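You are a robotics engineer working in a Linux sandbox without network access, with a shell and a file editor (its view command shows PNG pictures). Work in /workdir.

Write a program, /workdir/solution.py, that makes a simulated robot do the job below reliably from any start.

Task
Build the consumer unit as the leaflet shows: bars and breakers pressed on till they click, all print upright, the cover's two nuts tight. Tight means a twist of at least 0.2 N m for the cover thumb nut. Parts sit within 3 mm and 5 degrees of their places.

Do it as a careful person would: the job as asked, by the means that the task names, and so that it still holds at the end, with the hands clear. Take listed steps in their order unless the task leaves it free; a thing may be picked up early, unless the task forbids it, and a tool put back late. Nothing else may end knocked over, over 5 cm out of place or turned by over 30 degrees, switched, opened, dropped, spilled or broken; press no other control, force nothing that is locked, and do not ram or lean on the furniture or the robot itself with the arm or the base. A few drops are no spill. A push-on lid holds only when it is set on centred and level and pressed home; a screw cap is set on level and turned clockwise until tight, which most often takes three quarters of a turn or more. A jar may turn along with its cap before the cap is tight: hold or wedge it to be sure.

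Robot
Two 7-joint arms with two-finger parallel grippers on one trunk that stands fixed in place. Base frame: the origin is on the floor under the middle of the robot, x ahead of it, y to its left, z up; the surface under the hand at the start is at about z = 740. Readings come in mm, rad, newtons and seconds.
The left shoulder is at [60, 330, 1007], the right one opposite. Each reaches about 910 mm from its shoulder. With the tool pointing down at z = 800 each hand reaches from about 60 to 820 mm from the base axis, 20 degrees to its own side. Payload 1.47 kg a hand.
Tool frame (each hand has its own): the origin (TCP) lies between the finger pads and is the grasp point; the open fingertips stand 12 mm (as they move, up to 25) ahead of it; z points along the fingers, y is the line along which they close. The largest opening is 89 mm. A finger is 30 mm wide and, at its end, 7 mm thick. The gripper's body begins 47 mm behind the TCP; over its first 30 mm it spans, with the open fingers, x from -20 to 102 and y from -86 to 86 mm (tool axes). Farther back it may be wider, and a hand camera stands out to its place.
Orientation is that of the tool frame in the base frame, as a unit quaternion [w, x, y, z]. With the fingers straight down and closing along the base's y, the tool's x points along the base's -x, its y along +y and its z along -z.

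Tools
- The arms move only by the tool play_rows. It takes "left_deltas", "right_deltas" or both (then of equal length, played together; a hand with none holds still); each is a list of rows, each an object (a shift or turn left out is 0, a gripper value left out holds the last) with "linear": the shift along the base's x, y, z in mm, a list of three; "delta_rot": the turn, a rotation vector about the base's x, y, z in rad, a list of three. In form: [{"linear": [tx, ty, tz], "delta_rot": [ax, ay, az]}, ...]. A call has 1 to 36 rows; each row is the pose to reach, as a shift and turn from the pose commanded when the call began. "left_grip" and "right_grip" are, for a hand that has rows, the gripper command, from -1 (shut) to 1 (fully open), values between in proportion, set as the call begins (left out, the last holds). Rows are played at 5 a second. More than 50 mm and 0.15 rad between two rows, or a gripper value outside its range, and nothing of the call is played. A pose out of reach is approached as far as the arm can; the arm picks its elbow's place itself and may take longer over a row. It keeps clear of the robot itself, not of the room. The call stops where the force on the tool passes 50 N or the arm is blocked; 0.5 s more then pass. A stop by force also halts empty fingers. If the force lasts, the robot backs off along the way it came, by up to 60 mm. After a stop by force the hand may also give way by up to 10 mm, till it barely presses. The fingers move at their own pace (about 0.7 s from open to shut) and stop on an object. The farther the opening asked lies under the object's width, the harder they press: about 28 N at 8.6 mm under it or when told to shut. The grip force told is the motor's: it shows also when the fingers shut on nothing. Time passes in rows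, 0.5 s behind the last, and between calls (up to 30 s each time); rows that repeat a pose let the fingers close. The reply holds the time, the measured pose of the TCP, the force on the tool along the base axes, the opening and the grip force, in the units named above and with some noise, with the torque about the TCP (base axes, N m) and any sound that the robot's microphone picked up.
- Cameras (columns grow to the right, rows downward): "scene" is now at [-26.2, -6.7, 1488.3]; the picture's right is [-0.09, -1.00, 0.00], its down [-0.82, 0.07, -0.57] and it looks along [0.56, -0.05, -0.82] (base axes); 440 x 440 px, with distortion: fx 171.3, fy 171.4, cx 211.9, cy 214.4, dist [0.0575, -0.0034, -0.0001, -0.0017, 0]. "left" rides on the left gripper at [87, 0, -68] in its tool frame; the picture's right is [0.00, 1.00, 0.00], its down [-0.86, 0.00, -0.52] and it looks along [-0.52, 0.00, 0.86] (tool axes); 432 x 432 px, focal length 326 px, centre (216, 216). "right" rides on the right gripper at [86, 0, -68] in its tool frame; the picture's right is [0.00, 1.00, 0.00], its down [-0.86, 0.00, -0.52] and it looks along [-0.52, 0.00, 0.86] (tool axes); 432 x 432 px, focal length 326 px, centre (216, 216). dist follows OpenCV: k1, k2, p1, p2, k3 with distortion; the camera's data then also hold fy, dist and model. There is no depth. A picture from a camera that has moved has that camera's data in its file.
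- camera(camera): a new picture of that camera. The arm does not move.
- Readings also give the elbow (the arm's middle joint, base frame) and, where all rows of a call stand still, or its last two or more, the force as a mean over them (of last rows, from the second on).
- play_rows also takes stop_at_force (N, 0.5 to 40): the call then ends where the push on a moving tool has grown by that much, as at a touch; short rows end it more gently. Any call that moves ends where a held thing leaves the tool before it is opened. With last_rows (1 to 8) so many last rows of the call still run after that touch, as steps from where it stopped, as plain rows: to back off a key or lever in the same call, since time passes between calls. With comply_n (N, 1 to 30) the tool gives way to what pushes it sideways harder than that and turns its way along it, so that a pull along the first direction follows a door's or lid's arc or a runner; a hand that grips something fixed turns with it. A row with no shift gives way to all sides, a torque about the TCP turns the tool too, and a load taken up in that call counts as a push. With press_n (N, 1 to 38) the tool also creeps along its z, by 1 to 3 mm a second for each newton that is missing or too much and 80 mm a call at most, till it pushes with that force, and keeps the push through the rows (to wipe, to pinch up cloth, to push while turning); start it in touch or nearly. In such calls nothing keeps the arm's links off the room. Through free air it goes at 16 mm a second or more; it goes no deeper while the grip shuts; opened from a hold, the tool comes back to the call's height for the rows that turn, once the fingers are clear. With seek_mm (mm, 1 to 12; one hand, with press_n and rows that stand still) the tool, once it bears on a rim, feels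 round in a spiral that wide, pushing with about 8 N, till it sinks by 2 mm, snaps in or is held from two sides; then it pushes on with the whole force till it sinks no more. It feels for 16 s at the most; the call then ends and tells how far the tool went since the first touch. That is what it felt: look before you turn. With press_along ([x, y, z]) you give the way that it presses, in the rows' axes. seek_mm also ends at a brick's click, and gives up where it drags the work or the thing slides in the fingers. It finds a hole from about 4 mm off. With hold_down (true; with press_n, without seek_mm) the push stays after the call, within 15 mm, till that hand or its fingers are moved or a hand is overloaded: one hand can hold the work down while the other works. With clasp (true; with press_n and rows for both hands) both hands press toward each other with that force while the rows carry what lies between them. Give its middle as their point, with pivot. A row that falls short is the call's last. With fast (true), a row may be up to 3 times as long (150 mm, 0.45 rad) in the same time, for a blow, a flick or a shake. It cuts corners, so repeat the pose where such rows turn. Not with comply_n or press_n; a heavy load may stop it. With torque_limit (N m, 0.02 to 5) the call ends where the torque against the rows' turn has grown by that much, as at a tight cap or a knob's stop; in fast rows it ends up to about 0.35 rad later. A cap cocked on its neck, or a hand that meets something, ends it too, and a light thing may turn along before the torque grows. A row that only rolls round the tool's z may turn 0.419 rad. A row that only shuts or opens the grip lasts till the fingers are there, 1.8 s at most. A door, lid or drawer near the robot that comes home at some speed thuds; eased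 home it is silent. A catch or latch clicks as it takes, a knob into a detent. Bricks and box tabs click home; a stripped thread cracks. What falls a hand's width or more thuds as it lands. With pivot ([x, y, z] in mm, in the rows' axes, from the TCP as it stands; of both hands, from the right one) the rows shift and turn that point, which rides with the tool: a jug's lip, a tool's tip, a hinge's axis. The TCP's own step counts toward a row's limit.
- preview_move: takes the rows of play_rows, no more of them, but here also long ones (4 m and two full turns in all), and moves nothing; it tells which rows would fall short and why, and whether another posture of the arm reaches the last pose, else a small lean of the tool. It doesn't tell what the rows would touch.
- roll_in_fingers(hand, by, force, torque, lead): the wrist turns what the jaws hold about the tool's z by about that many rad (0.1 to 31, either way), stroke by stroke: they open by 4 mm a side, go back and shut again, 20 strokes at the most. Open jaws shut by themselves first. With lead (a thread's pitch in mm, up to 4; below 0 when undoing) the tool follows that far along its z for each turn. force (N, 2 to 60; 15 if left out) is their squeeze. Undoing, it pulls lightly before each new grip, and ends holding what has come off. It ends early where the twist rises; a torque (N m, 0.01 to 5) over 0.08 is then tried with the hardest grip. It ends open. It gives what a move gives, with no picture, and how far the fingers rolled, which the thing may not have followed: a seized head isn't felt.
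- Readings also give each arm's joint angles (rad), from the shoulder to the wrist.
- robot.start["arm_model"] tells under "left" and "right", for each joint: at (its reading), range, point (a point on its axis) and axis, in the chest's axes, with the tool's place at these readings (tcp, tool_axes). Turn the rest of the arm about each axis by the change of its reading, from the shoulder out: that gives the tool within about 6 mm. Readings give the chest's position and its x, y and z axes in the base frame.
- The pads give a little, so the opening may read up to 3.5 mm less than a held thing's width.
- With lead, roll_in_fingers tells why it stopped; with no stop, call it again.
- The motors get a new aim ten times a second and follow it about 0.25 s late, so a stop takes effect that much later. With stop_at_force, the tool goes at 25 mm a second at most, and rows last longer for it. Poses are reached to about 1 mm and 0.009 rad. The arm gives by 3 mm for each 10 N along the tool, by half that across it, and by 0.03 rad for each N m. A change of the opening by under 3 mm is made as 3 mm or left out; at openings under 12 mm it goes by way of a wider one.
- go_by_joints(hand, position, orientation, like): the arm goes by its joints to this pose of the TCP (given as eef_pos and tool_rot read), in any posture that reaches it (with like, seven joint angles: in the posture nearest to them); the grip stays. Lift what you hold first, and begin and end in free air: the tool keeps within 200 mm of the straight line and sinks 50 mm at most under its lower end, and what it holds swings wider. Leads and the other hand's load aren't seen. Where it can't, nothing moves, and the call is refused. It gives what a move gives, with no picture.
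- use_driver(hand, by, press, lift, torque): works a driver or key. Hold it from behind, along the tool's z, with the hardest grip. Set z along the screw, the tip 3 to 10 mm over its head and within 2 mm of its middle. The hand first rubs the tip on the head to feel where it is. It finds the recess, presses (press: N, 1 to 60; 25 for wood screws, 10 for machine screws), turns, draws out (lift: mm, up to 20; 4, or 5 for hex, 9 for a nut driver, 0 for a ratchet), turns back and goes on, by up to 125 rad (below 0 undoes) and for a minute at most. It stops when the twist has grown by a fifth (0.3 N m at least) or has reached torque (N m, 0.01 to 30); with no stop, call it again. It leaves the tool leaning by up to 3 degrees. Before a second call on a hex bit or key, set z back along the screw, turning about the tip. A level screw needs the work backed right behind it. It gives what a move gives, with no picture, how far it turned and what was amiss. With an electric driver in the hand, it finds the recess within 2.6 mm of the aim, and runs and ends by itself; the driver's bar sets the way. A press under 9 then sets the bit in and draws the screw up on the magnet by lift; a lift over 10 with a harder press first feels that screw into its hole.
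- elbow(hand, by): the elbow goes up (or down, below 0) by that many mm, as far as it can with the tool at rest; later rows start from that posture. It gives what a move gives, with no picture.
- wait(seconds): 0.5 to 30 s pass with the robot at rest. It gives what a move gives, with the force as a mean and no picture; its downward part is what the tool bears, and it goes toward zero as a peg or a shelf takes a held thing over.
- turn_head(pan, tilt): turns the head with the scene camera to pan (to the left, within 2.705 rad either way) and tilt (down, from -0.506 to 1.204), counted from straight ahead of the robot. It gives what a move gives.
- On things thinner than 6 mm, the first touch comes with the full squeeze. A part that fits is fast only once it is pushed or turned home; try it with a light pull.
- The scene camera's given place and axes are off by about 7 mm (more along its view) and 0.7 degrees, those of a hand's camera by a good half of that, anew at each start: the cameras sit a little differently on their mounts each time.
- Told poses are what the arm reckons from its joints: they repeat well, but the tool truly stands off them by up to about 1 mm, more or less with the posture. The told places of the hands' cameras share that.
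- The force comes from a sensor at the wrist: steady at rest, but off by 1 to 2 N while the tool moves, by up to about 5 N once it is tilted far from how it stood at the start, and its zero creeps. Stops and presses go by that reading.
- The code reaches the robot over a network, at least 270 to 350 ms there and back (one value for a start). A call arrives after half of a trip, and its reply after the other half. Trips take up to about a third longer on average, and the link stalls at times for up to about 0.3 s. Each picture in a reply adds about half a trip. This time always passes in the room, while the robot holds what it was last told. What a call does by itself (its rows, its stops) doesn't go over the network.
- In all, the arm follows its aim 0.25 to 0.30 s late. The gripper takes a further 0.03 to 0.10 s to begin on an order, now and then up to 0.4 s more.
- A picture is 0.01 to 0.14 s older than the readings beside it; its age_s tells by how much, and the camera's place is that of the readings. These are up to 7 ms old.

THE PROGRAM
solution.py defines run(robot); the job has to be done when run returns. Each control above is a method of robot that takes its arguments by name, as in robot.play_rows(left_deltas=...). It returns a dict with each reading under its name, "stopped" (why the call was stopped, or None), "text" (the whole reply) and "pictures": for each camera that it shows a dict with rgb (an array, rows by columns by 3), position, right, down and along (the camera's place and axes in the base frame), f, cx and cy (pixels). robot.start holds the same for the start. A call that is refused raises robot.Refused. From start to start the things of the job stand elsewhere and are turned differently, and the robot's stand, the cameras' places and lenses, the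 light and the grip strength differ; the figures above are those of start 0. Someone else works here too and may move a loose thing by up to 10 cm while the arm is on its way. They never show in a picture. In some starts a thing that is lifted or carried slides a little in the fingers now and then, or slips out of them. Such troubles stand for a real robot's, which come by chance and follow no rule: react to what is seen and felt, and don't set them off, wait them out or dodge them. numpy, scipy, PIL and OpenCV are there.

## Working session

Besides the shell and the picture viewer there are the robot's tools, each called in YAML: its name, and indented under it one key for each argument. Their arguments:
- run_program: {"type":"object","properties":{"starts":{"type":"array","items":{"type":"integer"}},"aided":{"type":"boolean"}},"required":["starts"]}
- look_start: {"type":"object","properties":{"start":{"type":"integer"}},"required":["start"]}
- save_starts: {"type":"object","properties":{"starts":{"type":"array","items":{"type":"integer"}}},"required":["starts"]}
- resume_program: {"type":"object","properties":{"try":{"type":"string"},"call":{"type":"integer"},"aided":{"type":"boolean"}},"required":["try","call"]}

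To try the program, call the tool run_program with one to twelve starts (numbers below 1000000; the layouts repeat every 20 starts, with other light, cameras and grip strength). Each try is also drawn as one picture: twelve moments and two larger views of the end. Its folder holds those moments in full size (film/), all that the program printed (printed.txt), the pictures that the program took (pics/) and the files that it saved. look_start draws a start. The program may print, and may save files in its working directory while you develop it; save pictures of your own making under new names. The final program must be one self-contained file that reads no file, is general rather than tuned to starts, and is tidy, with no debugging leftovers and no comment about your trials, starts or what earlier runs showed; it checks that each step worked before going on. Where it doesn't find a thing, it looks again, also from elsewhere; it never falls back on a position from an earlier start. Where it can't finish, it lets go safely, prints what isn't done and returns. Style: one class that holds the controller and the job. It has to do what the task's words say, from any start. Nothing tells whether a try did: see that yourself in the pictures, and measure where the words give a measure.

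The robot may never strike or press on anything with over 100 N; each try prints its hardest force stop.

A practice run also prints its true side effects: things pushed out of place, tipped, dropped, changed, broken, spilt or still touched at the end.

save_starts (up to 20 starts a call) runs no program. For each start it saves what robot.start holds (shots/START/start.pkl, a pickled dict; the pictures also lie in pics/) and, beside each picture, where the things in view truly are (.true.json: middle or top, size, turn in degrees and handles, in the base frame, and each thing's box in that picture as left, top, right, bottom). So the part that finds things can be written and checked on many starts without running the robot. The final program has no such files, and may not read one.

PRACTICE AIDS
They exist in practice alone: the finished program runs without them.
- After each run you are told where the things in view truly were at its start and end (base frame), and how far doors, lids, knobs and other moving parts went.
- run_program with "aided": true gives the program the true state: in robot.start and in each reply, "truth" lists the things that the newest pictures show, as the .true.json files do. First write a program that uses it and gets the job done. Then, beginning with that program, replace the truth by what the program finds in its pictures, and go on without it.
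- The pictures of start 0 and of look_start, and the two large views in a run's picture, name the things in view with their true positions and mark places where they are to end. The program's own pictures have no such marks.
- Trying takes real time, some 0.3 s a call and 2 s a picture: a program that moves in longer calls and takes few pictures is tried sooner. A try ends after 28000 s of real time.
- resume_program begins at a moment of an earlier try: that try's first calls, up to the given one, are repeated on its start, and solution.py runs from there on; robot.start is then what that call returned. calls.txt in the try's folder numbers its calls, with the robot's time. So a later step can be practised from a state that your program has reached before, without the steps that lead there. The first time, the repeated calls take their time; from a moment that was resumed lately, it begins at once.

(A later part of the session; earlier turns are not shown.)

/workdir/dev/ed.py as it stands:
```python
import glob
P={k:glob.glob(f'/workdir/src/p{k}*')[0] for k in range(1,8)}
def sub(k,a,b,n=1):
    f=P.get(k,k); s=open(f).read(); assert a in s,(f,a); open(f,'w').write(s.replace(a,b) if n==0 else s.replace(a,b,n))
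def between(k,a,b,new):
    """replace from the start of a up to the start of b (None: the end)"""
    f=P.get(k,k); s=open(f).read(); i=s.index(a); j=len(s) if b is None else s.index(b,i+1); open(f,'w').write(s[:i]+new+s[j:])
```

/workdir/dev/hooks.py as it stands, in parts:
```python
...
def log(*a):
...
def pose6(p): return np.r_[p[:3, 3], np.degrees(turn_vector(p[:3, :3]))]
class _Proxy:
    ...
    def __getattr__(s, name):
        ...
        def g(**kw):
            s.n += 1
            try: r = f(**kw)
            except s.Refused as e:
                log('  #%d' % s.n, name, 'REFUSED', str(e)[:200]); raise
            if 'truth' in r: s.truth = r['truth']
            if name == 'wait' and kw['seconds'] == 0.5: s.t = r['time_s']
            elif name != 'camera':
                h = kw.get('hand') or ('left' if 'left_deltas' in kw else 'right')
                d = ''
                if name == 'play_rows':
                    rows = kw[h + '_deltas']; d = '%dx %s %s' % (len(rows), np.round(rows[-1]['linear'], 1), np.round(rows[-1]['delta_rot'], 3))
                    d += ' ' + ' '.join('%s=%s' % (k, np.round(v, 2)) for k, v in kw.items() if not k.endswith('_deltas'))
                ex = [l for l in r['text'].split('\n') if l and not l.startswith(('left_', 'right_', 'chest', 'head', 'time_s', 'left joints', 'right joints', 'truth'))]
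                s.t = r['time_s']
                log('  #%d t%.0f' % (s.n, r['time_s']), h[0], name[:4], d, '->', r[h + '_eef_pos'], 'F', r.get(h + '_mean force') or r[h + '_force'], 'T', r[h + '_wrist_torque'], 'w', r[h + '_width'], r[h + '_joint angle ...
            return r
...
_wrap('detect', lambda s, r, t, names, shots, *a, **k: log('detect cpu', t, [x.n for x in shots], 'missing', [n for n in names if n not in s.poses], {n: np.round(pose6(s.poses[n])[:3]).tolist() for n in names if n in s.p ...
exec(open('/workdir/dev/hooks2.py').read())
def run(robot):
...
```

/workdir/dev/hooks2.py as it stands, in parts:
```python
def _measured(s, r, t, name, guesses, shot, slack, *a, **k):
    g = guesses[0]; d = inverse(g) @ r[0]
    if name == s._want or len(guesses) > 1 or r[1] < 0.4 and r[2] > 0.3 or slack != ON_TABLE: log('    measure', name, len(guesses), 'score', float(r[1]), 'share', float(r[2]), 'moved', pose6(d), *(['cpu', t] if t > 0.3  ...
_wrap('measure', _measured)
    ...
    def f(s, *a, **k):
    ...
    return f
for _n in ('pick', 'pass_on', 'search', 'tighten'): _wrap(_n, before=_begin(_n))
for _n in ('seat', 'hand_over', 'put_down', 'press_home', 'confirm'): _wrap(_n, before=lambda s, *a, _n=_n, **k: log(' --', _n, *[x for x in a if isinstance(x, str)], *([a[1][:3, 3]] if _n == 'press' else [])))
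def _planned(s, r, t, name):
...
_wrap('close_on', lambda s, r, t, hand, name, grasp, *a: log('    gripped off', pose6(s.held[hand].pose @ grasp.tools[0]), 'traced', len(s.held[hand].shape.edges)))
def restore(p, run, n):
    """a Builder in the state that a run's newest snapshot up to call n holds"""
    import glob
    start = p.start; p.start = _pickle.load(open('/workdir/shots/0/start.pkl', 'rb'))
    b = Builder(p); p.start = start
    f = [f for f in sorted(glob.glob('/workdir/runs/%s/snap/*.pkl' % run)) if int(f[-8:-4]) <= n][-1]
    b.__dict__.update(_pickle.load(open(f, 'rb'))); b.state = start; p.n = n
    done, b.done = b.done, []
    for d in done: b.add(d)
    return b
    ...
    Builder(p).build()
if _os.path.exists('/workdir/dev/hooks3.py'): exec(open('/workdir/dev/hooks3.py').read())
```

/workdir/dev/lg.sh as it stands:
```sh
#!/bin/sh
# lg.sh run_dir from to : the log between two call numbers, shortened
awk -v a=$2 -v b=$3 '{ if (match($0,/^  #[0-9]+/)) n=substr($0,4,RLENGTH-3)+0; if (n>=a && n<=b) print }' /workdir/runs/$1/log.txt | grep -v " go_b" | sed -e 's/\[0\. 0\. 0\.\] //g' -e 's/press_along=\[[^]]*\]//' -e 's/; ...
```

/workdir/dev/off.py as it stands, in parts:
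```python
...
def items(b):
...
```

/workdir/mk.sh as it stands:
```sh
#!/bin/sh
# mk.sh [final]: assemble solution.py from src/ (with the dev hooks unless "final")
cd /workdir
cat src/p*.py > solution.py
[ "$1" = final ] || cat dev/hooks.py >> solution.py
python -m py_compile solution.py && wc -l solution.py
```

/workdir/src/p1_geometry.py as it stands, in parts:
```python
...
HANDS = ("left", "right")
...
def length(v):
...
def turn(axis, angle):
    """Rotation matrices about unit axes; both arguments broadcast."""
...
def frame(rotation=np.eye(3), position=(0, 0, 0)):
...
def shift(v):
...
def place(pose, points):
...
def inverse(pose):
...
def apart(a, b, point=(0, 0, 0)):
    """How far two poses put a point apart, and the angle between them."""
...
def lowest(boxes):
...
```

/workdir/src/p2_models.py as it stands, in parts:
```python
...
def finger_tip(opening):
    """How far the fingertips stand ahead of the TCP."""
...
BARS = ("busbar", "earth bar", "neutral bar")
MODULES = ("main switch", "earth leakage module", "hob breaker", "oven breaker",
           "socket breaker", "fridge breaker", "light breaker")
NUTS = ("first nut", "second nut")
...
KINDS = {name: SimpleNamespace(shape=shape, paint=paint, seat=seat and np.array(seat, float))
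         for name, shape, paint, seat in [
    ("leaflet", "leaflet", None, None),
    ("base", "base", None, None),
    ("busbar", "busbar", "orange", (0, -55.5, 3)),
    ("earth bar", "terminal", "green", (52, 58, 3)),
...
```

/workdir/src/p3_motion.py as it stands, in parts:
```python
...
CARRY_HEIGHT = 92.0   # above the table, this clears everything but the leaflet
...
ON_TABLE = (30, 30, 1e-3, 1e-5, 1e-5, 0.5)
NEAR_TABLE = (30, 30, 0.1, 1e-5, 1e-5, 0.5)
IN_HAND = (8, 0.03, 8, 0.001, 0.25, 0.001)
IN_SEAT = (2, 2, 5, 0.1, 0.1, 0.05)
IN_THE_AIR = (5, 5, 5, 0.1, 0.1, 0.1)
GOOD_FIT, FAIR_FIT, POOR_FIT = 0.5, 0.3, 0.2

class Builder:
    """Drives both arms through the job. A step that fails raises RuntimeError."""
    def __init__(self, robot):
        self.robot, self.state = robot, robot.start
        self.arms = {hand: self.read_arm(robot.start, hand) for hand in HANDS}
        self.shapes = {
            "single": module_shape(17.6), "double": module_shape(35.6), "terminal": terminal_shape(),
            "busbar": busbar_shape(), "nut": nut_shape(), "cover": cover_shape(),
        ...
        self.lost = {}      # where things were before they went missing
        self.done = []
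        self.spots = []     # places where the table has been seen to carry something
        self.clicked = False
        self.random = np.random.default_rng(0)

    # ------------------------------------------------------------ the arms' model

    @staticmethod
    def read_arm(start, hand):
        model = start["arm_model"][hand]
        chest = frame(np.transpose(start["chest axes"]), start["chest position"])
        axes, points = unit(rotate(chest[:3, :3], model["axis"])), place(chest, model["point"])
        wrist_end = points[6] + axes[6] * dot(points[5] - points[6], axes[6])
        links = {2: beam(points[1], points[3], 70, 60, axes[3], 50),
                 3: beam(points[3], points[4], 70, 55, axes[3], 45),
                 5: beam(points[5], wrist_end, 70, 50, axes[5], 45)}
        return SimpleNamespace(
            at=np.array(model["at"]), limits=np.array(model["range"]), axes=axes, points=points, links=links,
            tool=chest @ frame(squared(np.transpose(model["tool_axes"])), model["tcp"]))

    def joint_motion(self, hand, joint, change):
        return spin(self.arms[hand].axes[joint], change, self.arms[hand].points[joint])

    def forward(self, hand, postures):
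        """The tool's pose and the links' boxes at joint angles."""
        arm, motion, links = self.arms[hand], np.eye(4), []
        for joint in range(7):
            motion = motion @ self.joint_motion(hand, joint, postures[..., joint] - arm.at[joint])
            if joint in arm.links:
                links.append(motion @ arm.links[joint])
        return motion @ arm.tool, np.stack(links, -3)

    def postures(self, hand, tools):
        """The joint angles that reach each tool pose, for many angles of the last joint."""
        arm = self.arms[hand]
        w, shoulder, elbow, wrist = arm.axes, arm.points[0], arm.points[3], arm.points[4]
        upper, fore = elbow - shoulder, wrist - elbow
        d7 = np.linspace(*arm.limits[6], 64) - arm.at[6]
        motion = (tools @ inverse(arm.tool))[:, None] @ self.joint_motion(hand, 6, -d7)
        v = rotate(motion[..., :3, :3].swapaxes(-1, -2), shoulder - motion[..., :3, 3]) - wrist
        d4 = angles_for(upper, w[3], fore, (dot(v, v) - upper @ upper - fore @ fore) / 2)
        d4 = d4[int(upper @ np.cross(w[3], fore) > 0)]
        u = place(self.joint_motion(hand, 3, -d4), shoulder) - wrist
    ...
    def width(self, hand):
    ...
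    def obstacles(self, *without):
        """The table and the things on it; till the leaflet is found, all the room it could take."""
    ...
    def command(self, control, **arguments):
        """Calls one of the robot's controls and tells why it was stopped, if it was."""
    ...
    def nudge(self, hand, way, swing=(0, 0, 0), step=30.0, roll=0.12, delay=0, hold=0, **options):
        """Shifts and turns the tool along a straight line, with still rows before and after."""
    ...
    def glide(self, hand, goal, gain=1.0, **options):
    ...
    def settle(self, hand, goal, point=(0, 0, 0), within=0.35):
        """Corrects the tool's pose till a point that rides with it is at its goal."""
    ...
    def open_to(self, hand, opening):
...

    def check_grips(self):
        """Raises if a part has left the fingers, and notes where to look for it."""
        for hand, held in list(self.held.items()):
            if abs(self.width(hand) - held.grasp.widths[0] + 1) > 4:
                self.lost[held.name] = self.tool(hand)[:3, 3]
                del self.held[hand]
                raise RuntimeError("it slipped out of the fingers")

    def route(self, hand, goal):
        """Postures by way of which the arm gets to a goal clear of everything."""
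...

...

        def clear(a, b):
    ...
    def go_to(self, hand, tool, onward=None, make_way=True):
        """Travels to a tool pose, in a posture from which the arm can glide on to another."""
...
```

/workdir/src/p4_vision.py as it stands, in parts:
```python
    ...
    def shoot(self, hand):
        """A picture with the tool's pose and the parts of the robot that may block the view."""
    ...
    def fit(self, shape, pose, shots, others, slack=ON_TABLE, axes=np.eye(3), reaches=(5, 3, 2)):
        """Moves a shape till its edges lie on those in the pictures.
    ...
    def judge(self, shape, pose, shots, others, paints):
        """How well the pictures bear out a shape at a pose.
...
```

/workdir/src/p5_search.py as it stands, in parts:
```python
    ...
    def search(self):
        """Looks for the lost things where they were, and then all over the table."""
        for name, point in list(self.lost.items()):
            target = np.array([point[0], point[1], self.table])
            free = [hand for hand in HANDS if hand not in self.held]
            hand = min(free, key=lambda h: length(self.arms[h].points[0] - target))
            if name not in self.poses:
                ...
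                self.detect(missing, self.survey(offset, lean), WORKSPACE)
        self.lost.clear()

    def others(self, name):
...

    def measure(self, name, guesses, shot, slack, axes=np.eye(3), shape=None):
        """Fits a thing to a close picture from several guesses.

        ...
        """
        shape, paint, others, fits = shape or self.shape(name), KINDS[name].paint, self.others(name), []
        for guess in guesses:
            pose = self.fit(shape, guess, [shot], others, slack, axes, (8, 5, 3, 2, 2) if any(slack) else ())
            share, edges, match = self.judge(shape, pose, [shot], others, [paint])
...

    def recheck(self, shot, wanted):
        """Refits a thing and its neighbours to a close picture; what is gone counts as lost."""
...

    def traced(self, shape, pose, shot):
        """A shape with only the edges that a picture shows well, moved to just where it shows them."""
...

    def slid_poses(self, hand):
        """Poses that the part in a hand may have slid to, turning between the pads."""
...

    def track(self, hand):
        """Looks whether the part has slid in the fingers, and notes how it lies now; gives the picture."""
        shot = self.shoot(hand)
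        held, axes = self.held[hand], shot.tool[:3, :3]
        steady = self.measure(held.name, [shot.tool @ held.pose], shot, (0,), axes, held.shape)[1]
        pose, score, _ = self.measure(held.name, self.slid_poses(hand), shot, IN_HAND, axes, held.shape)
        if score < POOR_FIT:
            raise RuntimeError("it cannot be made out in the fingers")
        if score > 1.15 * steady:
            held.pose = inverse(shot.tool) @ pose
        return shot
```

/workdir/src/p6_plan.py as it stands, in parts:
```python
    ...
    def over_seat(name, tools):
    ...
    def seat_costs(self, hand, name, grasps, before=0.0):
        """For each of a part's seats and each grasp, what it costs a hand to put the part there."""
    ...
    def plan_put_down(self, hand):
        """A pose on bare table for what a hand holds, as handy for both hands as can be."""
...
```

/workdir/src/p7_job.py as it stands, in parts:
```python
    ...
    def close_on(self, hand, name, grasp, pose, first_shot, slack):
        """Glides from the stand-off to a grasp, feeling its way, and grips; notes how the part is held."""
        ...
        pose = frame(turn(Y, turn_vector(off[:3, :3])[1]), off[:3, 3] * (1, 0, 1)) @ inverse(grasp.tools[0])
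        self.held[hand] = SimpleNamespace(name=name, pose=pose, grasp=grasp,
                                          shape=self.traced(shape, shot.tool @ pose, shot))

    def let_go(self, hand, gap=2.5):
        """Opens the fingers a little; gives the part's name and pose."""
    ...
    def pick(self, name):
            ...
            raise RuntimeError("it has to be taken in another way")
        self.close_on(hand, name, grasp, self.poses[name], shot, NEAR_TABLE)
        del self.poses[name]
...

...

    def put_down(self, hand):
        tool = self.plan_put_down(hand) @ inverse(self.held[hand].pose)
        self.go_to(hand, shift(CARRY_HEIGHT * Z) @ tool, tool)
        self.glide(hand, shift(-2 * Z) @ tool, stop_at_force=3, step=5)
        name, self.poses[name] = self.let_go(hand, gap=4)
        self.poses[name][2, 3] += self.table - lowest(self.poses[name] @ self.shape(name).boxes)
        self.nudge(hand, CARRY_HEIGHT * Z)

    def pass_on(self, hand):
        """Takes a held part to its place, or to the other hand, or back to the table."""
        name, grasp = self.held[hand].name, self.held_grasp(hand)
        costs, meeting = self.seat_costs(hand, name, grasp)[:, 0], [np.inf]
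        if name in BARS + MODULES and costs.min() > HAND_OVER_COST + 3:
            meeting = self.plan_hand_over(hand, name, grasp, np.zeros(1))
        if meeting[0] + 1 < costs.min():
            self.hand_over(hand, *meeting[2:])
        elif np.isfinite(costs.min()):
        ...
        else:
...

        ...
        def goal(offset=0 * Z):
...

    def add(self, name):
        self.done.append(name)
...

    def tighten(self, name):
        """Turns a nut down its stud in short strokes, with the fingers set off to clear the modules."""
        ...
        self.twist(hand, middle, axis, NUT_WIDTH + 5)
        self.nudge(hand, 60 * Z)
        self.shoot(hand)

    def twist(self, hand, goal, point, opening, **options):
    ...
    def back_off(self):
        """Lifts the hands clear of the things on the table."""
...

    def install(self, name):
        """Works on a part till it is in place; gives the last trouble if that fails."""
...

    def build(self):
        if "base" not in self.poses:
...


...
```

View /tmp/m.png

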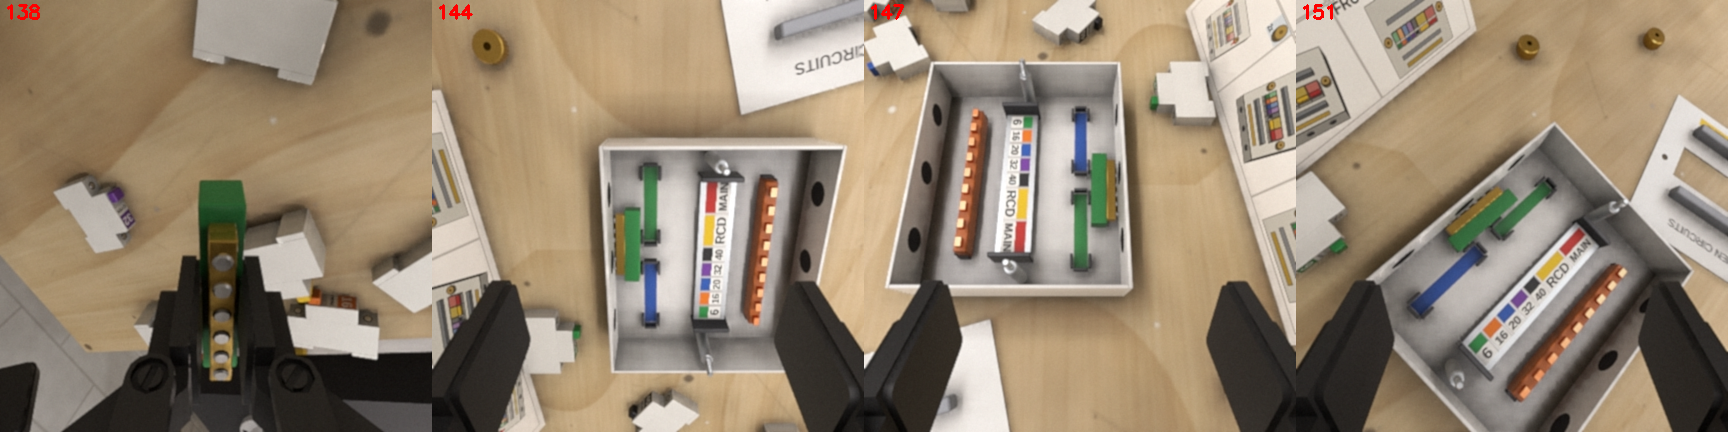

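```bash
cd /workdir
cat > /tmp/e.py <<'E'
import sys; sys.path.insert(0,'/workdir/dev')
from ed import *
between(3,'    def check_grips(self):','    def route(','''    def check_grips(self):
        """Raises if a part has left the fingers, and notes where to look for it."""
        for hand, held in list(self.held.items()):
            if self.width(hand) < 3:
                self.lost[held.name] = self.tool(hand)[:3, 3]
                del self.held[hand]
                raise RuntimeError("it slipped out of the fingers")

''')
sub(3,'''        self.done = []
''','''        self.placed = None  # the part that stands in its place and is not yet fast
        self.done = []
''')
between(5,'    def recheck(self, shot, wanted):','    def traced(','''    def on_table(self, name):
        pose, shape = self.poses[name], self.shape(name)
        level = any(pose[2, :3] @ rest[2] > 0.9999 for rest in shape.rests)
        return level and lowest(pose @ shape.boxes) < self.table + 1.5

    def slack(self, name):
        return NEAR_TABLE if self.on_table(name) else IN_SEAT

    def recheck(self, shot, wanted):
        """Refits a thing and its neighbours to a close picture; what is gone counts as lost."""
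        centre = self.poses[wanted][:3, 3]
        for name, old in list(self.poses.items()):
            shape, guess, slack = self.shape(name), old, self.slack(name)
            if name in ("leaflet", self.placed) or length(old[:3, 3] - centre) > shape.radius + 90:
                continue
            if self.on_table(name):
                guess = shift((self.table - lowest(old @ shape.boxes)) * Z) @ old
            pose, score, share = self.measure(name, [guess], shot, slack)
            if name != wanted and share < (0.6 if shape.radius < 100 else 0.3):
                continue
            if score < FAIR_FIT:
                self.lost[name] = self.poses.pop(name)[:3, 3]
            elif share > 0.3 or apart(pose, old)[0] > 3:
                self.poses[name] = pose
        if self.lost:
            raise RuntimeError(", ".join(self.lost) + " no longer in place")

''')
between(5,'    def track(self, hand):',None,'''    def track(self, hand):
        """Looks whether the part has slid in the fingers, and notes how it lies now; gives the picture."""
        shot = self.shoot(hand)
        held = self.held[hand]
        steady, others = shot.tool @ held.pose, self.others(held.name)

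        def merit(pose):
            moved = length(place(pose, held.shape.edges) - place(steady, held.shape.edges)).max()
            return self.judge(held.shape, pose, [shot], others, [])[1] - min(0.06 * np.sqrt(moved), 0.2)

        best = steady
        if merit(steady) < 0.85:
            best = max([steady] + [self.fit(held.shape, guess, [shot], others, IN_HAND, shot.tool[:3, :3], CLOSING_IN)
                                   for guess in self.slid_poses(hand)], key=merit)
        if merit(best) < FAIR_FIT or abs(self.width(hand) - held.grasp.widths[0] + 1) > 3:
            held.doubts += 1
            raise RuntimeError("it cannot be made out in the fingers")
        held.pose = inverse(shot.tool) @ best
        return shot
''')
sub(5,'''    def measure(self, name, guesses, shot, slack, axes=np.eye(3), shape=None):''','''    def measure(self, name, guesses, shot, slack):''')
sub(5,'shape or self.shape(name), KINDS','self.shape(name), KINDS')
sub(5,'slack, axes, (8, 5, 3, 2, 2) if any(slack) else ())','slack, reaches=CLOSING_IN)')
sub(3,'GOOD_FIT, FAIR_FIT','CLOSING_IN = (8, 5, 3, 2, 2)   # pixels within which edges are sought, round by round\nGOOD_FIT, FAIR_FIT')
sub(7,'pose=pose, grasp=grasp,\n','pose=pose, grasp=grasp, doubts=0,\n')
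sub(7,'self.close_on(hand, name, grasp, self.poses[name], shot, NEAR_TABLE)','self.close_on(hand, name, grasp, self.poses[name], shot, self.slack(name))')
between(7,'    def put_down(self, hand):','    def pass_on(','''    def put_down(self, hand):
        """Lays the held part on bare table, to be found there anew."""
        tool = self.plan_put_down(hand) @ inverse(self.held[hand].pose)
        self.go_to(hand, shift(CARRY_HEIGHT * Z) @ tool, tool)
        self.glide(hand, shift(-10 * Z) @ tool, stop_at_force=3, step=4)
        name, pose = self.let_go(hand, gap=4)
        self.lost[name] = pose[:3, 3]
        self.nudge(hand, CARRY_HEIGHT * Z)

''')
between(7,'        costs, meeting = self.seat_costs','        if name in BARS + MODULES and costs','''        costs, meeting = self.seat_costs(hand, name, grasp)[:, 0], [np.inf]
''')
sub(7,'''        if meeting[0] + 1 < costs.min():
''','''        if self.held[hand].doubts > 2:
            self.put_down(hand)
        elif meeting[0] + 1 < costs.min():
''')
between(7,'        self.clicked = False\n        self.glide(hand, goal(-2','    def add(self','''        self.clicked = False
        self.glide(hand, goal(-2 * Z), stop_at_force=4, step=3)
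        newtons, low_enough = (10, 6.5) if name in BARS + MODULES else (4, 2.5)
        self.push(hand, newtons)
        for reach in (1.2, 1.8, 2.6):
            if height() > low_enough:
                self.wiggle(hand, reach)
                self.push(hand, newtons)
        down = height() < low_enough
        self.push(hand, 1)
        if not down:
            raise RuntimeError("it does not go down to its place")
        self.let_go(hand)
        self.placed, self.poses[name] = name, self.poses["base"] @ seat
        self.glide(hand, self.over_seat(name, self.tool(hand)), step=15)

    def push(self, hand, newtons):
        """Presses straight down with a force, and gives way to the sides."""
        return self.nudge(hand, (0, 0, 0), hold=6, press_n=newtons, press_along=[0, 0, -1], comply_n=1.5)

    def wiggle(self, hand, reach):
        """Moves the held part to and fro under a light push, so that it drops in where it fits."""
        held = self.held[hand]
        shape = self.shape(held.name)
        waves = reach * np.sin(np.outer(np.arange(1, 37) * np.pi / 18, (3, 4, 5)))
        rows = [{"linear": [x, y, 0], "delta_rot": [0, 0, arc / max(shape.radius, 80)]} for x, y, arc in waves.tolist()]
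        pivot = self.tool(hand)[:3, :3] @ place(held.pose, shape.centre)
        self.command("play_rows", **{hand + "_deltas": rows}, press_n=4, press_along=[0, 0, -1], pivot=pivot.tolist())

    def inspect(self, hand, name):
        """Looks whether a part stands in its place, and gives its pose relative to that."""
        shot = self.shoot(hand)
        self.recheck(shot, "base")
        seats = self.poses["base"] @ self.seats(name)
        seat = seats[(seats[:, :3, 0] @ self.poses[name][:3, 0]).argmax()]
        pose, score, _ = self.measure(name, [seat], shot, IN_SEAT)
        self.poses[name] = seat
        if score < FAIR_FIT or length((place(pose, self.shape(name).centre) - place(seat, self.shape(name).centre))[:2]) > 4:
            self.placed, self.lost[name] = None, self.poses.pop(name)[:3, 3]
            raise RuntimeError("it does not stand in its place")
        return inverse(seat) @ pose

    def hover(self, tools, rise):
        """Takes the handier hand over the handiest of some tool poses, given in the base's frame."""
        tools = self.poses["base"] @ tools
        hovers = shift(rise * Z) @ tools
        costs = np.array([self.reach(hand, tools, hovers)[0] for hand in HANDS])
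        side, index = np.unravel_index(costs.argmin(), costs.shape)
        self.go_to(HANDS[side], hovers[index], tools[index])
        return HANDS[side], index

    def press_home(self, name):
        """Presses on a part with the shut fingers, beside its toggle, harder and harder till it clicks."""
        top = KINDS[name].seat + ((0, 4, 62) if name in MODULES else (0, 0, 27))
        presses = frame(turn(Z, [0, np.pi]) @ turn(X, np.pi), top + finger_tip(0) * Z)
        hand, index = self.hover(presses, max(CARRY_HEIGHT - top[2], 35))
        self.open_to(hand, 50)
        self.inspect(hand, name)
        if self.clicked:
            return
        start, tool = self.tool(hand), self.poses["base"] @ presses[index]
        self.open_to(hand, 0)
        self.settle(hand, shift(20 * Z) @ tool, within=0.8)
        self.glide(hand, shift(-2 * Z) @ tool, stop_at_force=4, step=3)
        steps = []
        for newtons in (10, 14, 18, 22, 26, 30, 34, 38, 38):
            if not self.clicked:
                self.push(hand, newtons)
                steps.append(newtons)
        for newtons in steps[::-1][2::3]:
            self.push(hand, newtons)
        self.push(hand, 2)
        height = self.tool(hand)[2, 3] - tool[2, 3]
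        log("    pressed", name, steps[-1:], self.clicked, "height", height)
        self.nudge(hand, (start[2, 3] - self.tool(hand)[2, 3]) * Z, step=15)
        if not self.clicked:
            raise RuntimeError("it does not click")
        self.open_to(hand, 50)
        self.inspect(hand, name)

    def fasten(self, name):
        """Makes a part fast that stands in its place."""
        if name in NUTS:
            self.tighten(name)
        elif name == "cover":
            self.inspect(min(HANDS, key=lambda hand: apart(self.tool(hand), self.poses[name])[0]), name)
        else:
            self.press_home(name)
        self.placed = None
        del self.poses[name]
        self.add(name)

''')
between(7,'    def install(self, name):','    def build(self):','''    def advance(self, name):
        """Takes the next step for a part."""
        holder = next((hand for hand, held in self.held.items() if held.name == name), None)
        if not holder and name not in self.poses:
            self.lost.setdefault(name, None)
        if self.lost:
            self.search()
        elif holder:
            self.pass_on(holder)
        elif self.placed:
            self.fasten(name)
        else:
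            self.pick(name)

    def install(self, name):
        """Works on a part till it is in place; gives the troubles that it met."""
        troubles, troubled = [], False
        for _ in range(30):
            if name in self.done or len(troubles) > 8:
                break
            try:
                if troubled:
                    self.back_off()
                self.advance(name)
                troubled = False
            except (RuntimeError, self.robot.Refused) as trouble:
                troubles.append(str(trouble))
                troubled = True
                for held in self.held.values():
                    held.doubts += 1
        return troubles

''')
sub(5,'''        for name, point in list(self.lost.items()):
            target''','''        for name, point in list(self.lost.items()):
            if point is None:
                continue
            target''')
sub(5,'''        self.lost.clear()
''','''        self.lost = {name: None for name in self.lost if name not in self.poses}
        if self.lost:
            raise RuntimeError(", ".join(self.lost) + " not found")
''')
sub(7,'''        self.nudge(hand, 60 * Z)
        self.shoot(hand)
''','''        self.nudge(hand, 60 * Z)
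        self.shoot(hand)
''')
sub('/workdir/dev/hooks2.py',"('seat', 'hand_over', 'put_down', 'press_home', 'confirm')","('seat', 'hand_over', 'put_down', 'wiggle')")
sub('/workdir/dev/hooks2.py',"('pick', 'pass_on', 'search', 'tighten')","('pick', 'pass_on', 'search', 'fasten')")
sub('/workdir/dev/hooks2.py',"or slack != ON_TABLE","or name == 'base' or slack != NEAR_TABLE or np.linalg.norm(d[:3, 3]) > 2")
sub('/workdir/dev/hooks2.py',"def restore(","""def _track(f):
    def g(s, hand):
        old = s.held[hand].pose; shot = f(s, hand); h = s.held[hand]
        log('    track', h.name, 'edges', float(s.judge(h.shape, shot.tool @ h.pose, [shot], s.others(h.name), [])[1]), *([] if np.allclose(old, h.pose) else ['SLID', pose6(inverse(old) @ h.pose)]))
        return shot
    return g
Builder.track = _track(Builder.track)
def restore(""")
sub('/workdir/dev/hooks2.py',"    done, b.done","    for h in b.held.values(): h.doubts = getattr(h, 'doubts', 0)\n    done, b.done")
E
python /tmp/e.py; grep -n "== " runs/016_start42/log.txt | sed -n 12,24p; sed -n '/def tighten/,/def twist/p' src/p7*
```

```text
250:== pass_on @215 right ['neutral bar']
281:== pick @236 main switch []
296:== pass_on @248 right ['main switch']
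316:== pass_on @264 left ['main switch']
348:== pick @286 earth leakage module []
363:== pass_on @298 left ['earth leakage module']
383:== pass_on @314 right ['earth leakage module']
418:== pick @339 hob breaker []
433:== pass_on @351 right ['hob breaker']
453:== pass_on @367 left ['hob breaker']
491:== pick @395 oven breaker []
508:== pass_on @409 right ['oven breaker']
529:== pass_on @426 left ['oven breaker']
    def tighten(self, name):
        """Turns a nut down its stud in short strokes, with the fingers set off to clear the modules."""
        half, outward = 0.68, np.sign(KINDS[name].seat[0]) * X
        stud = KINDS[name].seat * (1, 1, 0) + (RIM + 9.5 + finger_tip(NUT_WIDTH)) * Z
        holds = frame(turn(Z, [0, np.pi]) @ turn(X, np.pi), stud + 10 * outward)
        strokes = spin(Z, [half, 0, -half], stud) @ holds[:, None]
        tools = self.poses["base"] @ strokes
        plans = []
        for hand, flip in itertools.product(HANDS, range(2)):
            cost, postures = self.reach(hand, tools[flip], shift(50 * Z) @ tools[flip])
            if clearance(tools[flip][:, None] @ gripper_boxes(NUT_WIDTH + 6), self.obstacles("base")).min() > 3:
                plans.append((cost.sum() + 5 * np.ptp(postures[:, 6]), hand, flip))
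        _, hand, flip = min(plans)
        self.open_to(hand, NUT_WIDTH + 6)
        self.go_to(hand, shift(50 * Z) @ tools[flip, 1], tools[flip, 1])
        self.recheck(self.shoot(hand), "base")
        first, middle, last = self.poses["base"] @ strokes[flip]
        axis = place(inverse(holds[flip]), stud)
        self.settle(hand, shift(50 * Z) @ middle, within=0.8)
        if self.glide(hand, middle, stop_at_force=7, step=5):
            raise RuntimeError("the fingers met something")
        for _ in range(50):
            self.twist(hand, first, axis, NUT_WIDTH + 5, fast=True, roll=0.35)
            stopped = self.twist(hand, shift(-Z) @ last, axis, 0, torque_limit=TIGHT, roll=0.14)
            if stopped:
                break
        self.open_to(hand, NUT_WIDTH + 5)
        self.twist(hand, middle, axis, NUT_WIDTH + 5)
        self.nudge(hand, 60 * Z)
        self.shoot(hand)

    def twist(self, hand, goal, point, opening, **options):
```

```bash
cd /workdir; python - <<'E'
import sys; sys.path.insert(0,'/workdir/dev')
from ed import *
sub(7,'self.obstacles("base")).min() > 3','self.obstacles("base", name)).min() > 3')
E
cat > dev/hooks3.py <<'E'
def dev_run(p):
    restore(p, '016_start42', 367).build()
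E
./mk.sh
```

```text
1745 solution.py
```

resume_program:
  try: "016_start42"
  call: 367
  aided: true

```text
start 42: the program ran to its end; ended at 1531 s after 484 calls; force stops 1, the hardest at 50 N; side effects: none; picture: runs/017_start42/film.png
truly, at the start (base frame, mm): consumer unit base middle [441.0, -100.0, 776.0], turned -91.0 degrees; consumer unit cover middle [364.0, -413.0, 750.0], turned -101.0 degrees; neutral terminal bar middle [288.0, -61.0, 747.0], turned 87.0 degrees; earth terminal bar middle [247.0, 51.0, 747.0], turned 129.0 degrees; insulated busbar middle [233.0, -123.0, 746.0], turned 95.0 degrees; main switch module middle [378.0, 103.0, 758.0], turned 102.0 degrees; earth leakage module middle [421.0, 350.0, 758.0], turned -159.0 degrees; hob breaker module middle [233.0, 230.0, 749.0], turned -135.0 degrees; oven breaker module middle [434.0, 228.0, 749.0], turned 128.0 degrees; socket breaker module middle [496.0, 106.0, 749.0], turned -29.0 degrees; fridge breaker module middle [560.0, 220.0, 749.0], turned -10.0 degrees; light breaker module middle [350.0, 231.0, 749.0], turned 63.0 degrees; cover thumb nut middle [541.0, -303.0, 748.0], turned 125.0 degrees; cover thumb nut middle [665.0, -326.0, 748.0], turned 133.0 degrees
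truly, at the end (base frame, mm): consumer unit base middle [441.0, -101.0, 776.0], turned -91.0 degrees; consumer unit cover middle [441.0, -101.0, 804.0], turned -92.0 degrees; neutral terminal bar middle [500.0, -50.0, 757.0], turned -91.0 degrees; earth terminal bar middle [498.0, -154.0, 758.0], turned 89.0 degrees; insulated busbar middle [386.0, -100.0, 757.0], turned 89.0 degrees; main switch module middle [432.0, -164.0, 782.0], turned -92.0 degrees; earth leakage module middle [432.0, -128.0, 782.0], turned -92.0 degrees; hob breaker module middle [434.0, -101.0, 783.0], turned -91.0 degrees; oven breaker module middle [434.0, -83.0, 783.0], turned -91.0 degrees; socket breaker module middle [435.0, -65.0, 783.0], turned -91.0 degrees; fridge breaker module middle [435.0, -47.0, 783.0], turned -91.0 degrees; light breaker module middle [436.0, -28.0, 783.0], turned -91.0 degrees; cover thumb nut middle [439.0, -202.0, 811.0], turned -178.0 degrees; leaflet middle [787.0, -47.0, 873.0], turned -98.0 degrees
nc(a, 'round', decimals=decimals, out=out)
    return _wrapit(obj, method, *args, **kwds)
    result = getattr(arr, method)(*args, **kwds)
numpy._core._exceptions._UFuncOutputCastingError: Cannot cast ufunc 'multiply' output from dtype('float64') to dtype('bool') with casting rule 'same_kind'
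```

```bash
cd /workdir; sed -i "s/np.round(v, 2)) for k, v/v if isinstance(v, bool) else np.round(v, 2)) for k, v/" dev/hooks.py; grep -n "pressed\|^DONE\|^!!\|SLID\|wiggle\|^== " runs/017_start42/log.txt | cut -c1-150; W=170 dev/lg.sh 017_start42 372 412
```

```text
1:DONE busbar t 0.000
2:DONE earth bar t 0.000
3:DONE neutral bar t 0.000
4:DONE main switch t 0.000
5:DONE earth leakage module t 0.000
6:== pass_on @367 left ['hob breaker']
10:    track hob breaker edges 0.786 SLID [-0.65 -0.   -0.01 -0.01 -0.3  -0.01]
23:== fasten @380 hob breaker []
45:    pressed hob breaker [38] True height 0.467
51:DONE hob breaker t 732.100
52:== pick @404 oven breaker []
70:== pass_on @419 right ['oven breaker']
89:== pass_on @436 left ['oven breaker']
111:== fasten @454 oven breaker []
133:    pressed oven breaker [38] False height 0.462
135:!! fasten RuntimeError it does not click
136:== fasten @475 oven breaker []
159:    pressed oven breaker [38] False height 0.609
161:!! fasten RuntimeError it does not click
162:== fasten @497 oven breaker []
184:    pressed oven breaker [38] False height 0.631
186:!! fasten RuntimeError it does not click
187:== fasten @518 oven breaker []
209:    pressed oven breaker [38] False height 0.443
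211:!! fasten RuntimeError it does not click
212:== fasten @539 oven breaker []
231:    pressed oven breaker [26] True height 0.525
237:DONE oven breaker t 1018.200
238:== pick @560 socket breaker []
254:== pass_on @573 right ['socket breaker']
272:== pass_on @589 left ['socket breaker']
282:    track socket breaker edges 0.837 SLID [-0.19  0.    0.35  0.    0.45 -0.  ]
293:== fasten @606 socket breaker []
311:    pressed socket breaker [30] True height 0.013
317:DONE socket breaker t 1134.600
318:== pick @626 fridge breaker []
332:== pass_on @638 left ['fridge breaker']
350:== pass_on @654 right ['fridge breaker']
374:== fasten @674 fridge breaker []
396:    pressed fridge breaker [38] True height -0.691
402:DONE fridge breaker t 1262.700
403:== pick @698 light breaker []
416:== pass_on @710 right ['light breaker']
421:    track light breaker edges 0.731 SLID [ 0.17  0.   -0.08  0.01 -0.46  0.  ]
434:== pass_on @726 left ['light breaker']
452:== fasten @740 light breaker []
474:    pressed light breaker [38] False height 0.440
476:!! fasten RuntimeError it does not click
477:== fasten @761 light breaker []
499:    pressed light breaker [38] True height 0.315
505:DONE light breaker t 1420.600
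506:== pick @785 cover []
519:== pass_on @797 right ['cover']
528:    track cover edges 0.873 SLID [-0.04  0.   -0.11  0.01 -0.28  0.01]
540:== fasten @814 cover []
544:DONE cover t 1472.200
545:== pick @816 first nut []
558:== pass_on @828 right ['first nut']
579:== fasten @845 first nut []
585:!! fasten UFuncTypeError Cannot cast ufunc 'multiply' output from dtype('float64') to dtype('bool') with casting rule 'same_kind'
 #372 t675 l play 12x [ -0.1 -0.9 -59.2] [ 0.004 0.001 -0.003] stop_at_force=7 -> [432.7, -90.2, 841.5] F [-0.5, -0.5, -0.9] T [0.09, -0.08, -0.01] w 44.7
 #374 shot left
 track hob breaker edges 0.8
 measure base 1 score 0.675 share 0.373 moved [-0.02 0.19 0.13 0. 0. 0.16]
 #375 t678 l play 2x [ 0.8 -2.8 0.2] [-0.007 0.001 0.008] -> [433.6, -92.8, 841.6] F [-0.3, 1.7, -1.3] T [0.17, -0.07, -0.09] w 44.7
 #376 t681 l play 9x [ -0. -0.2 -27. ] [ 0. -0. 0.003] stop_at_force=4 -> [433.3, -92.5, 824.7] F [-0.3, 1.5, -0.8] T [0.12, -0.01, -0.09] w 44.700 STOP8 touch
 #377 t683 l play 7x press_n=10 comply_n=1.5 -> [434.8, -92.3, 819.8] F [-0.81, 2.39, 6.03] T [-0.02, 0.0, -0.01] w 44.7
 #378 t685 l play 7x press_n=1 comply_n=1.5 -> [434.4, -91.8, 819.8] F [1.47, -1.21, 1.94] T [-0.04, -0.09, -0.04] w 44.7
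 #379 t687 l play 1x left_grip=0.12 -> [433.8, -90.7, 819.3] F [-0.39, -0.69, 1.45] T [0.04, -0.03, -0.01] w 50.5
 #380 t689 l play 6x [ 0. 0. 84.2] -> [433.3, -90.5, 902.7] F [-0.2, -0.3, 0.0] T [0.06, -0.04, -0.01] w 50.5
== fasten @380 hob breaker []
 #382 t691 l play 1x left_grip=0.12 -> [437.6, -99.5, 869.4] F [-0.18, -0.32, 0.06] T [0.06, -0.06, -0.01] w 50.5
 #384 shot left
 measure base 1 score 0.719 share 0.660 moved [-0.07 0.01 0.04 -0. 0. -0.05]
 measure hob breaker 1 score 0.509 share 0.534 moved [-0.54 -1.21 0.51 -2.12 2.06 0.63]
 #385 t694 l play 1x left_grip=-1.0 -> [437.6, -99.5, 869.4] F [-0.15, -0.34, 0.1] T [0.05, -0.04, -0.01] w 0.0
 #386 t696 l play 3x [ -0.1 -0.2 -15. ] [ 0. 0.003 -0.004] -> [437.7, -100.0, 854.2] F [-0.4, -0.5, 0.1] T [0.09, -0.07, -0.01] w 0.0
 #387 t698 l play 8x [ -0.2 0.3 -21.8] [-0.001 -0.007 0.005] stop_at_force=4 -> [437.5, -100.4, 838.6] F [-0.7, -0.3, 0.5] T [0.04, -0.05, -0.01] w 0.000 STOP8 touch
 #388 t701 l play 7x press_n=10 comply_n=1.5 -> [437.6, -100.1, 838.5] F [-1.06, 0.71, 8.29] T [0.04, 0.05, -0.01] w 0.0
 #389 t703 l play 7x press_n=14 comply_n=1.5 -> [437.8, -100.5, 838.1] F [-1.54, 1.19, 12.75] T [0.08, 0.03, -0.04] w 0.0
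 #390 t705 l play 7x press_n=18 comply_n=1.5 -> [438.5, -100.1, 837.6] F [-1.16, 1.38, 17.18] T [0.17, 0.16, -0.02] w 0.0
 #391 t707 l play 7x press_n=22 comply_n=1.5 -> [438.9, -99.9, 837.3] F [-0.67, 1.35, 20.98] T [0.07, 0.06, -0.03] w 0.0
 #392 t710 l play 7x press_n=26 comply_n=1.5 -> [439.7, -100.0, 837.1] F [-0.69, 1.28, 24.85] T [0.01, -0.05, 0.03] w 0.0
 #393 t712 l play 7x press_n=30 comply_n=1.5 -> [440.3, -100.0, 836.9] F [-0.37, 1.46, 28.98] T [0.07, 0.04, -0.03] w 0.0
 #394 t714 l play 7x press_n=34 comply_n=1.5 -> [439.9, -100.1, 834.3] F [-0.72, 1.31, 32.21] T [0.17, 0.02, -0.03] w 0.0
 #395 t716 l play 7x press_n=38 comply_n=1.5 -> [440.0, -100.1, 834.3] F [-1.87, 1.06, 37.07] T [0.12, -0.06, -0.04] w 0.0
 #396 t719 l play 7x press_n=38 comply_n=1.5 -> [439.9, -100.1, 834.3] F [-1.49, 0.01, 37.77] T [0.09, -0.05, -0.02] w 0.0
 #397 t721 l play 7x press_n=34 comply_n=1.5 -> [439.9, -100.0, 834.3] F [-0.47, -0.72, 34.86] T [0.09, -0.08, -0.04] w 0.0
 #398 t723 l play 7x press_n=22 comply_n=1.5 -> [439.8, -99.9, 834.3] F [1.05, -2.7, 24.33] T [0.08, -0.12, -0.03] w 0.0
 #399 t726 l play 7x press_n=10 comply_n=1.5 -> [439.7, -99.1, 834.4] F [1.43, -2.65, 12.56] T [0.01, -0.1, -0.03] w 0.000 heard: snap
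 #400 t728 l play 7x press_n=2 comply_n=1.5 -> [438.3, -97.2, 834.9] F [0.49, -1.93, 4.13] T [0.06, -0.15, -0.01] w 0.0
 pressed hob breaker [38] True height 0.4
 #401 t729 l play 3x [ 0. 0. 34.5] -> [438.3, -97.2, 867.7] F [-0.2, -0.4, 0.2] T [0.08, -0.03, -0.01] w 0.0
 #402 t731 l play 1x left_grip=0.12 -> [438.2, -96.7, 867.5] F [-0.36, -0.34, 0.03] T [0.08, -0.06, -0.02] w 49.6
 #404 shot left
 measure base 1 score 0.716 share 0.627 moved [ 0.34 -0.14 0.09 -0. 0. -0.01]
 measure hob breaker 1 score 0.713 share 0.642 moved [-0.73 -1.14 -1.73 -3.01 -1.34 0.86]
DONE hob breaker t 732.1
== pick @404 oven breaker []
 plan right w 80.000 lean 0.000 tip [-3.65 0. 6.5 ] cpu 1.4
 #405 t736 r play 1x right_grip=1.0 -> [360.5, -469.5, 1039.5] F [0.2, -0.15, -0.09] T [-0.02, 0.01, -0.02] w 88.7
 #410 shot right
 measure socket breaker 1 score 0.623 share 1.000 moved [-0.01 -0.57 -2.4 -0.08 -0. 0. ]
 measure fridge breaker 1 score 0.580 share 0.820 moved [-0. 0.07 -2.67 0.13 -0. 0. ]
 #411 t747 r play 1x [-2.2 1.8 -7.9] [ 0.004 0.003 -0.003] -> [448.2, 207.7, 828.2] F [0.2, -0.4, -0.3] T [0.06, 0.02, 0.0] w 88.7
 #412 t751 r play 14x [ 2.1 -1.2 -67.3] [-0.001 -0.006 -0.001] stop_at_force=7 -> [451.4, 206.1, 761.7] F [0.2, -0.1, -0.5] T [0.0, 0.0, -0.01] w 88.7
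```

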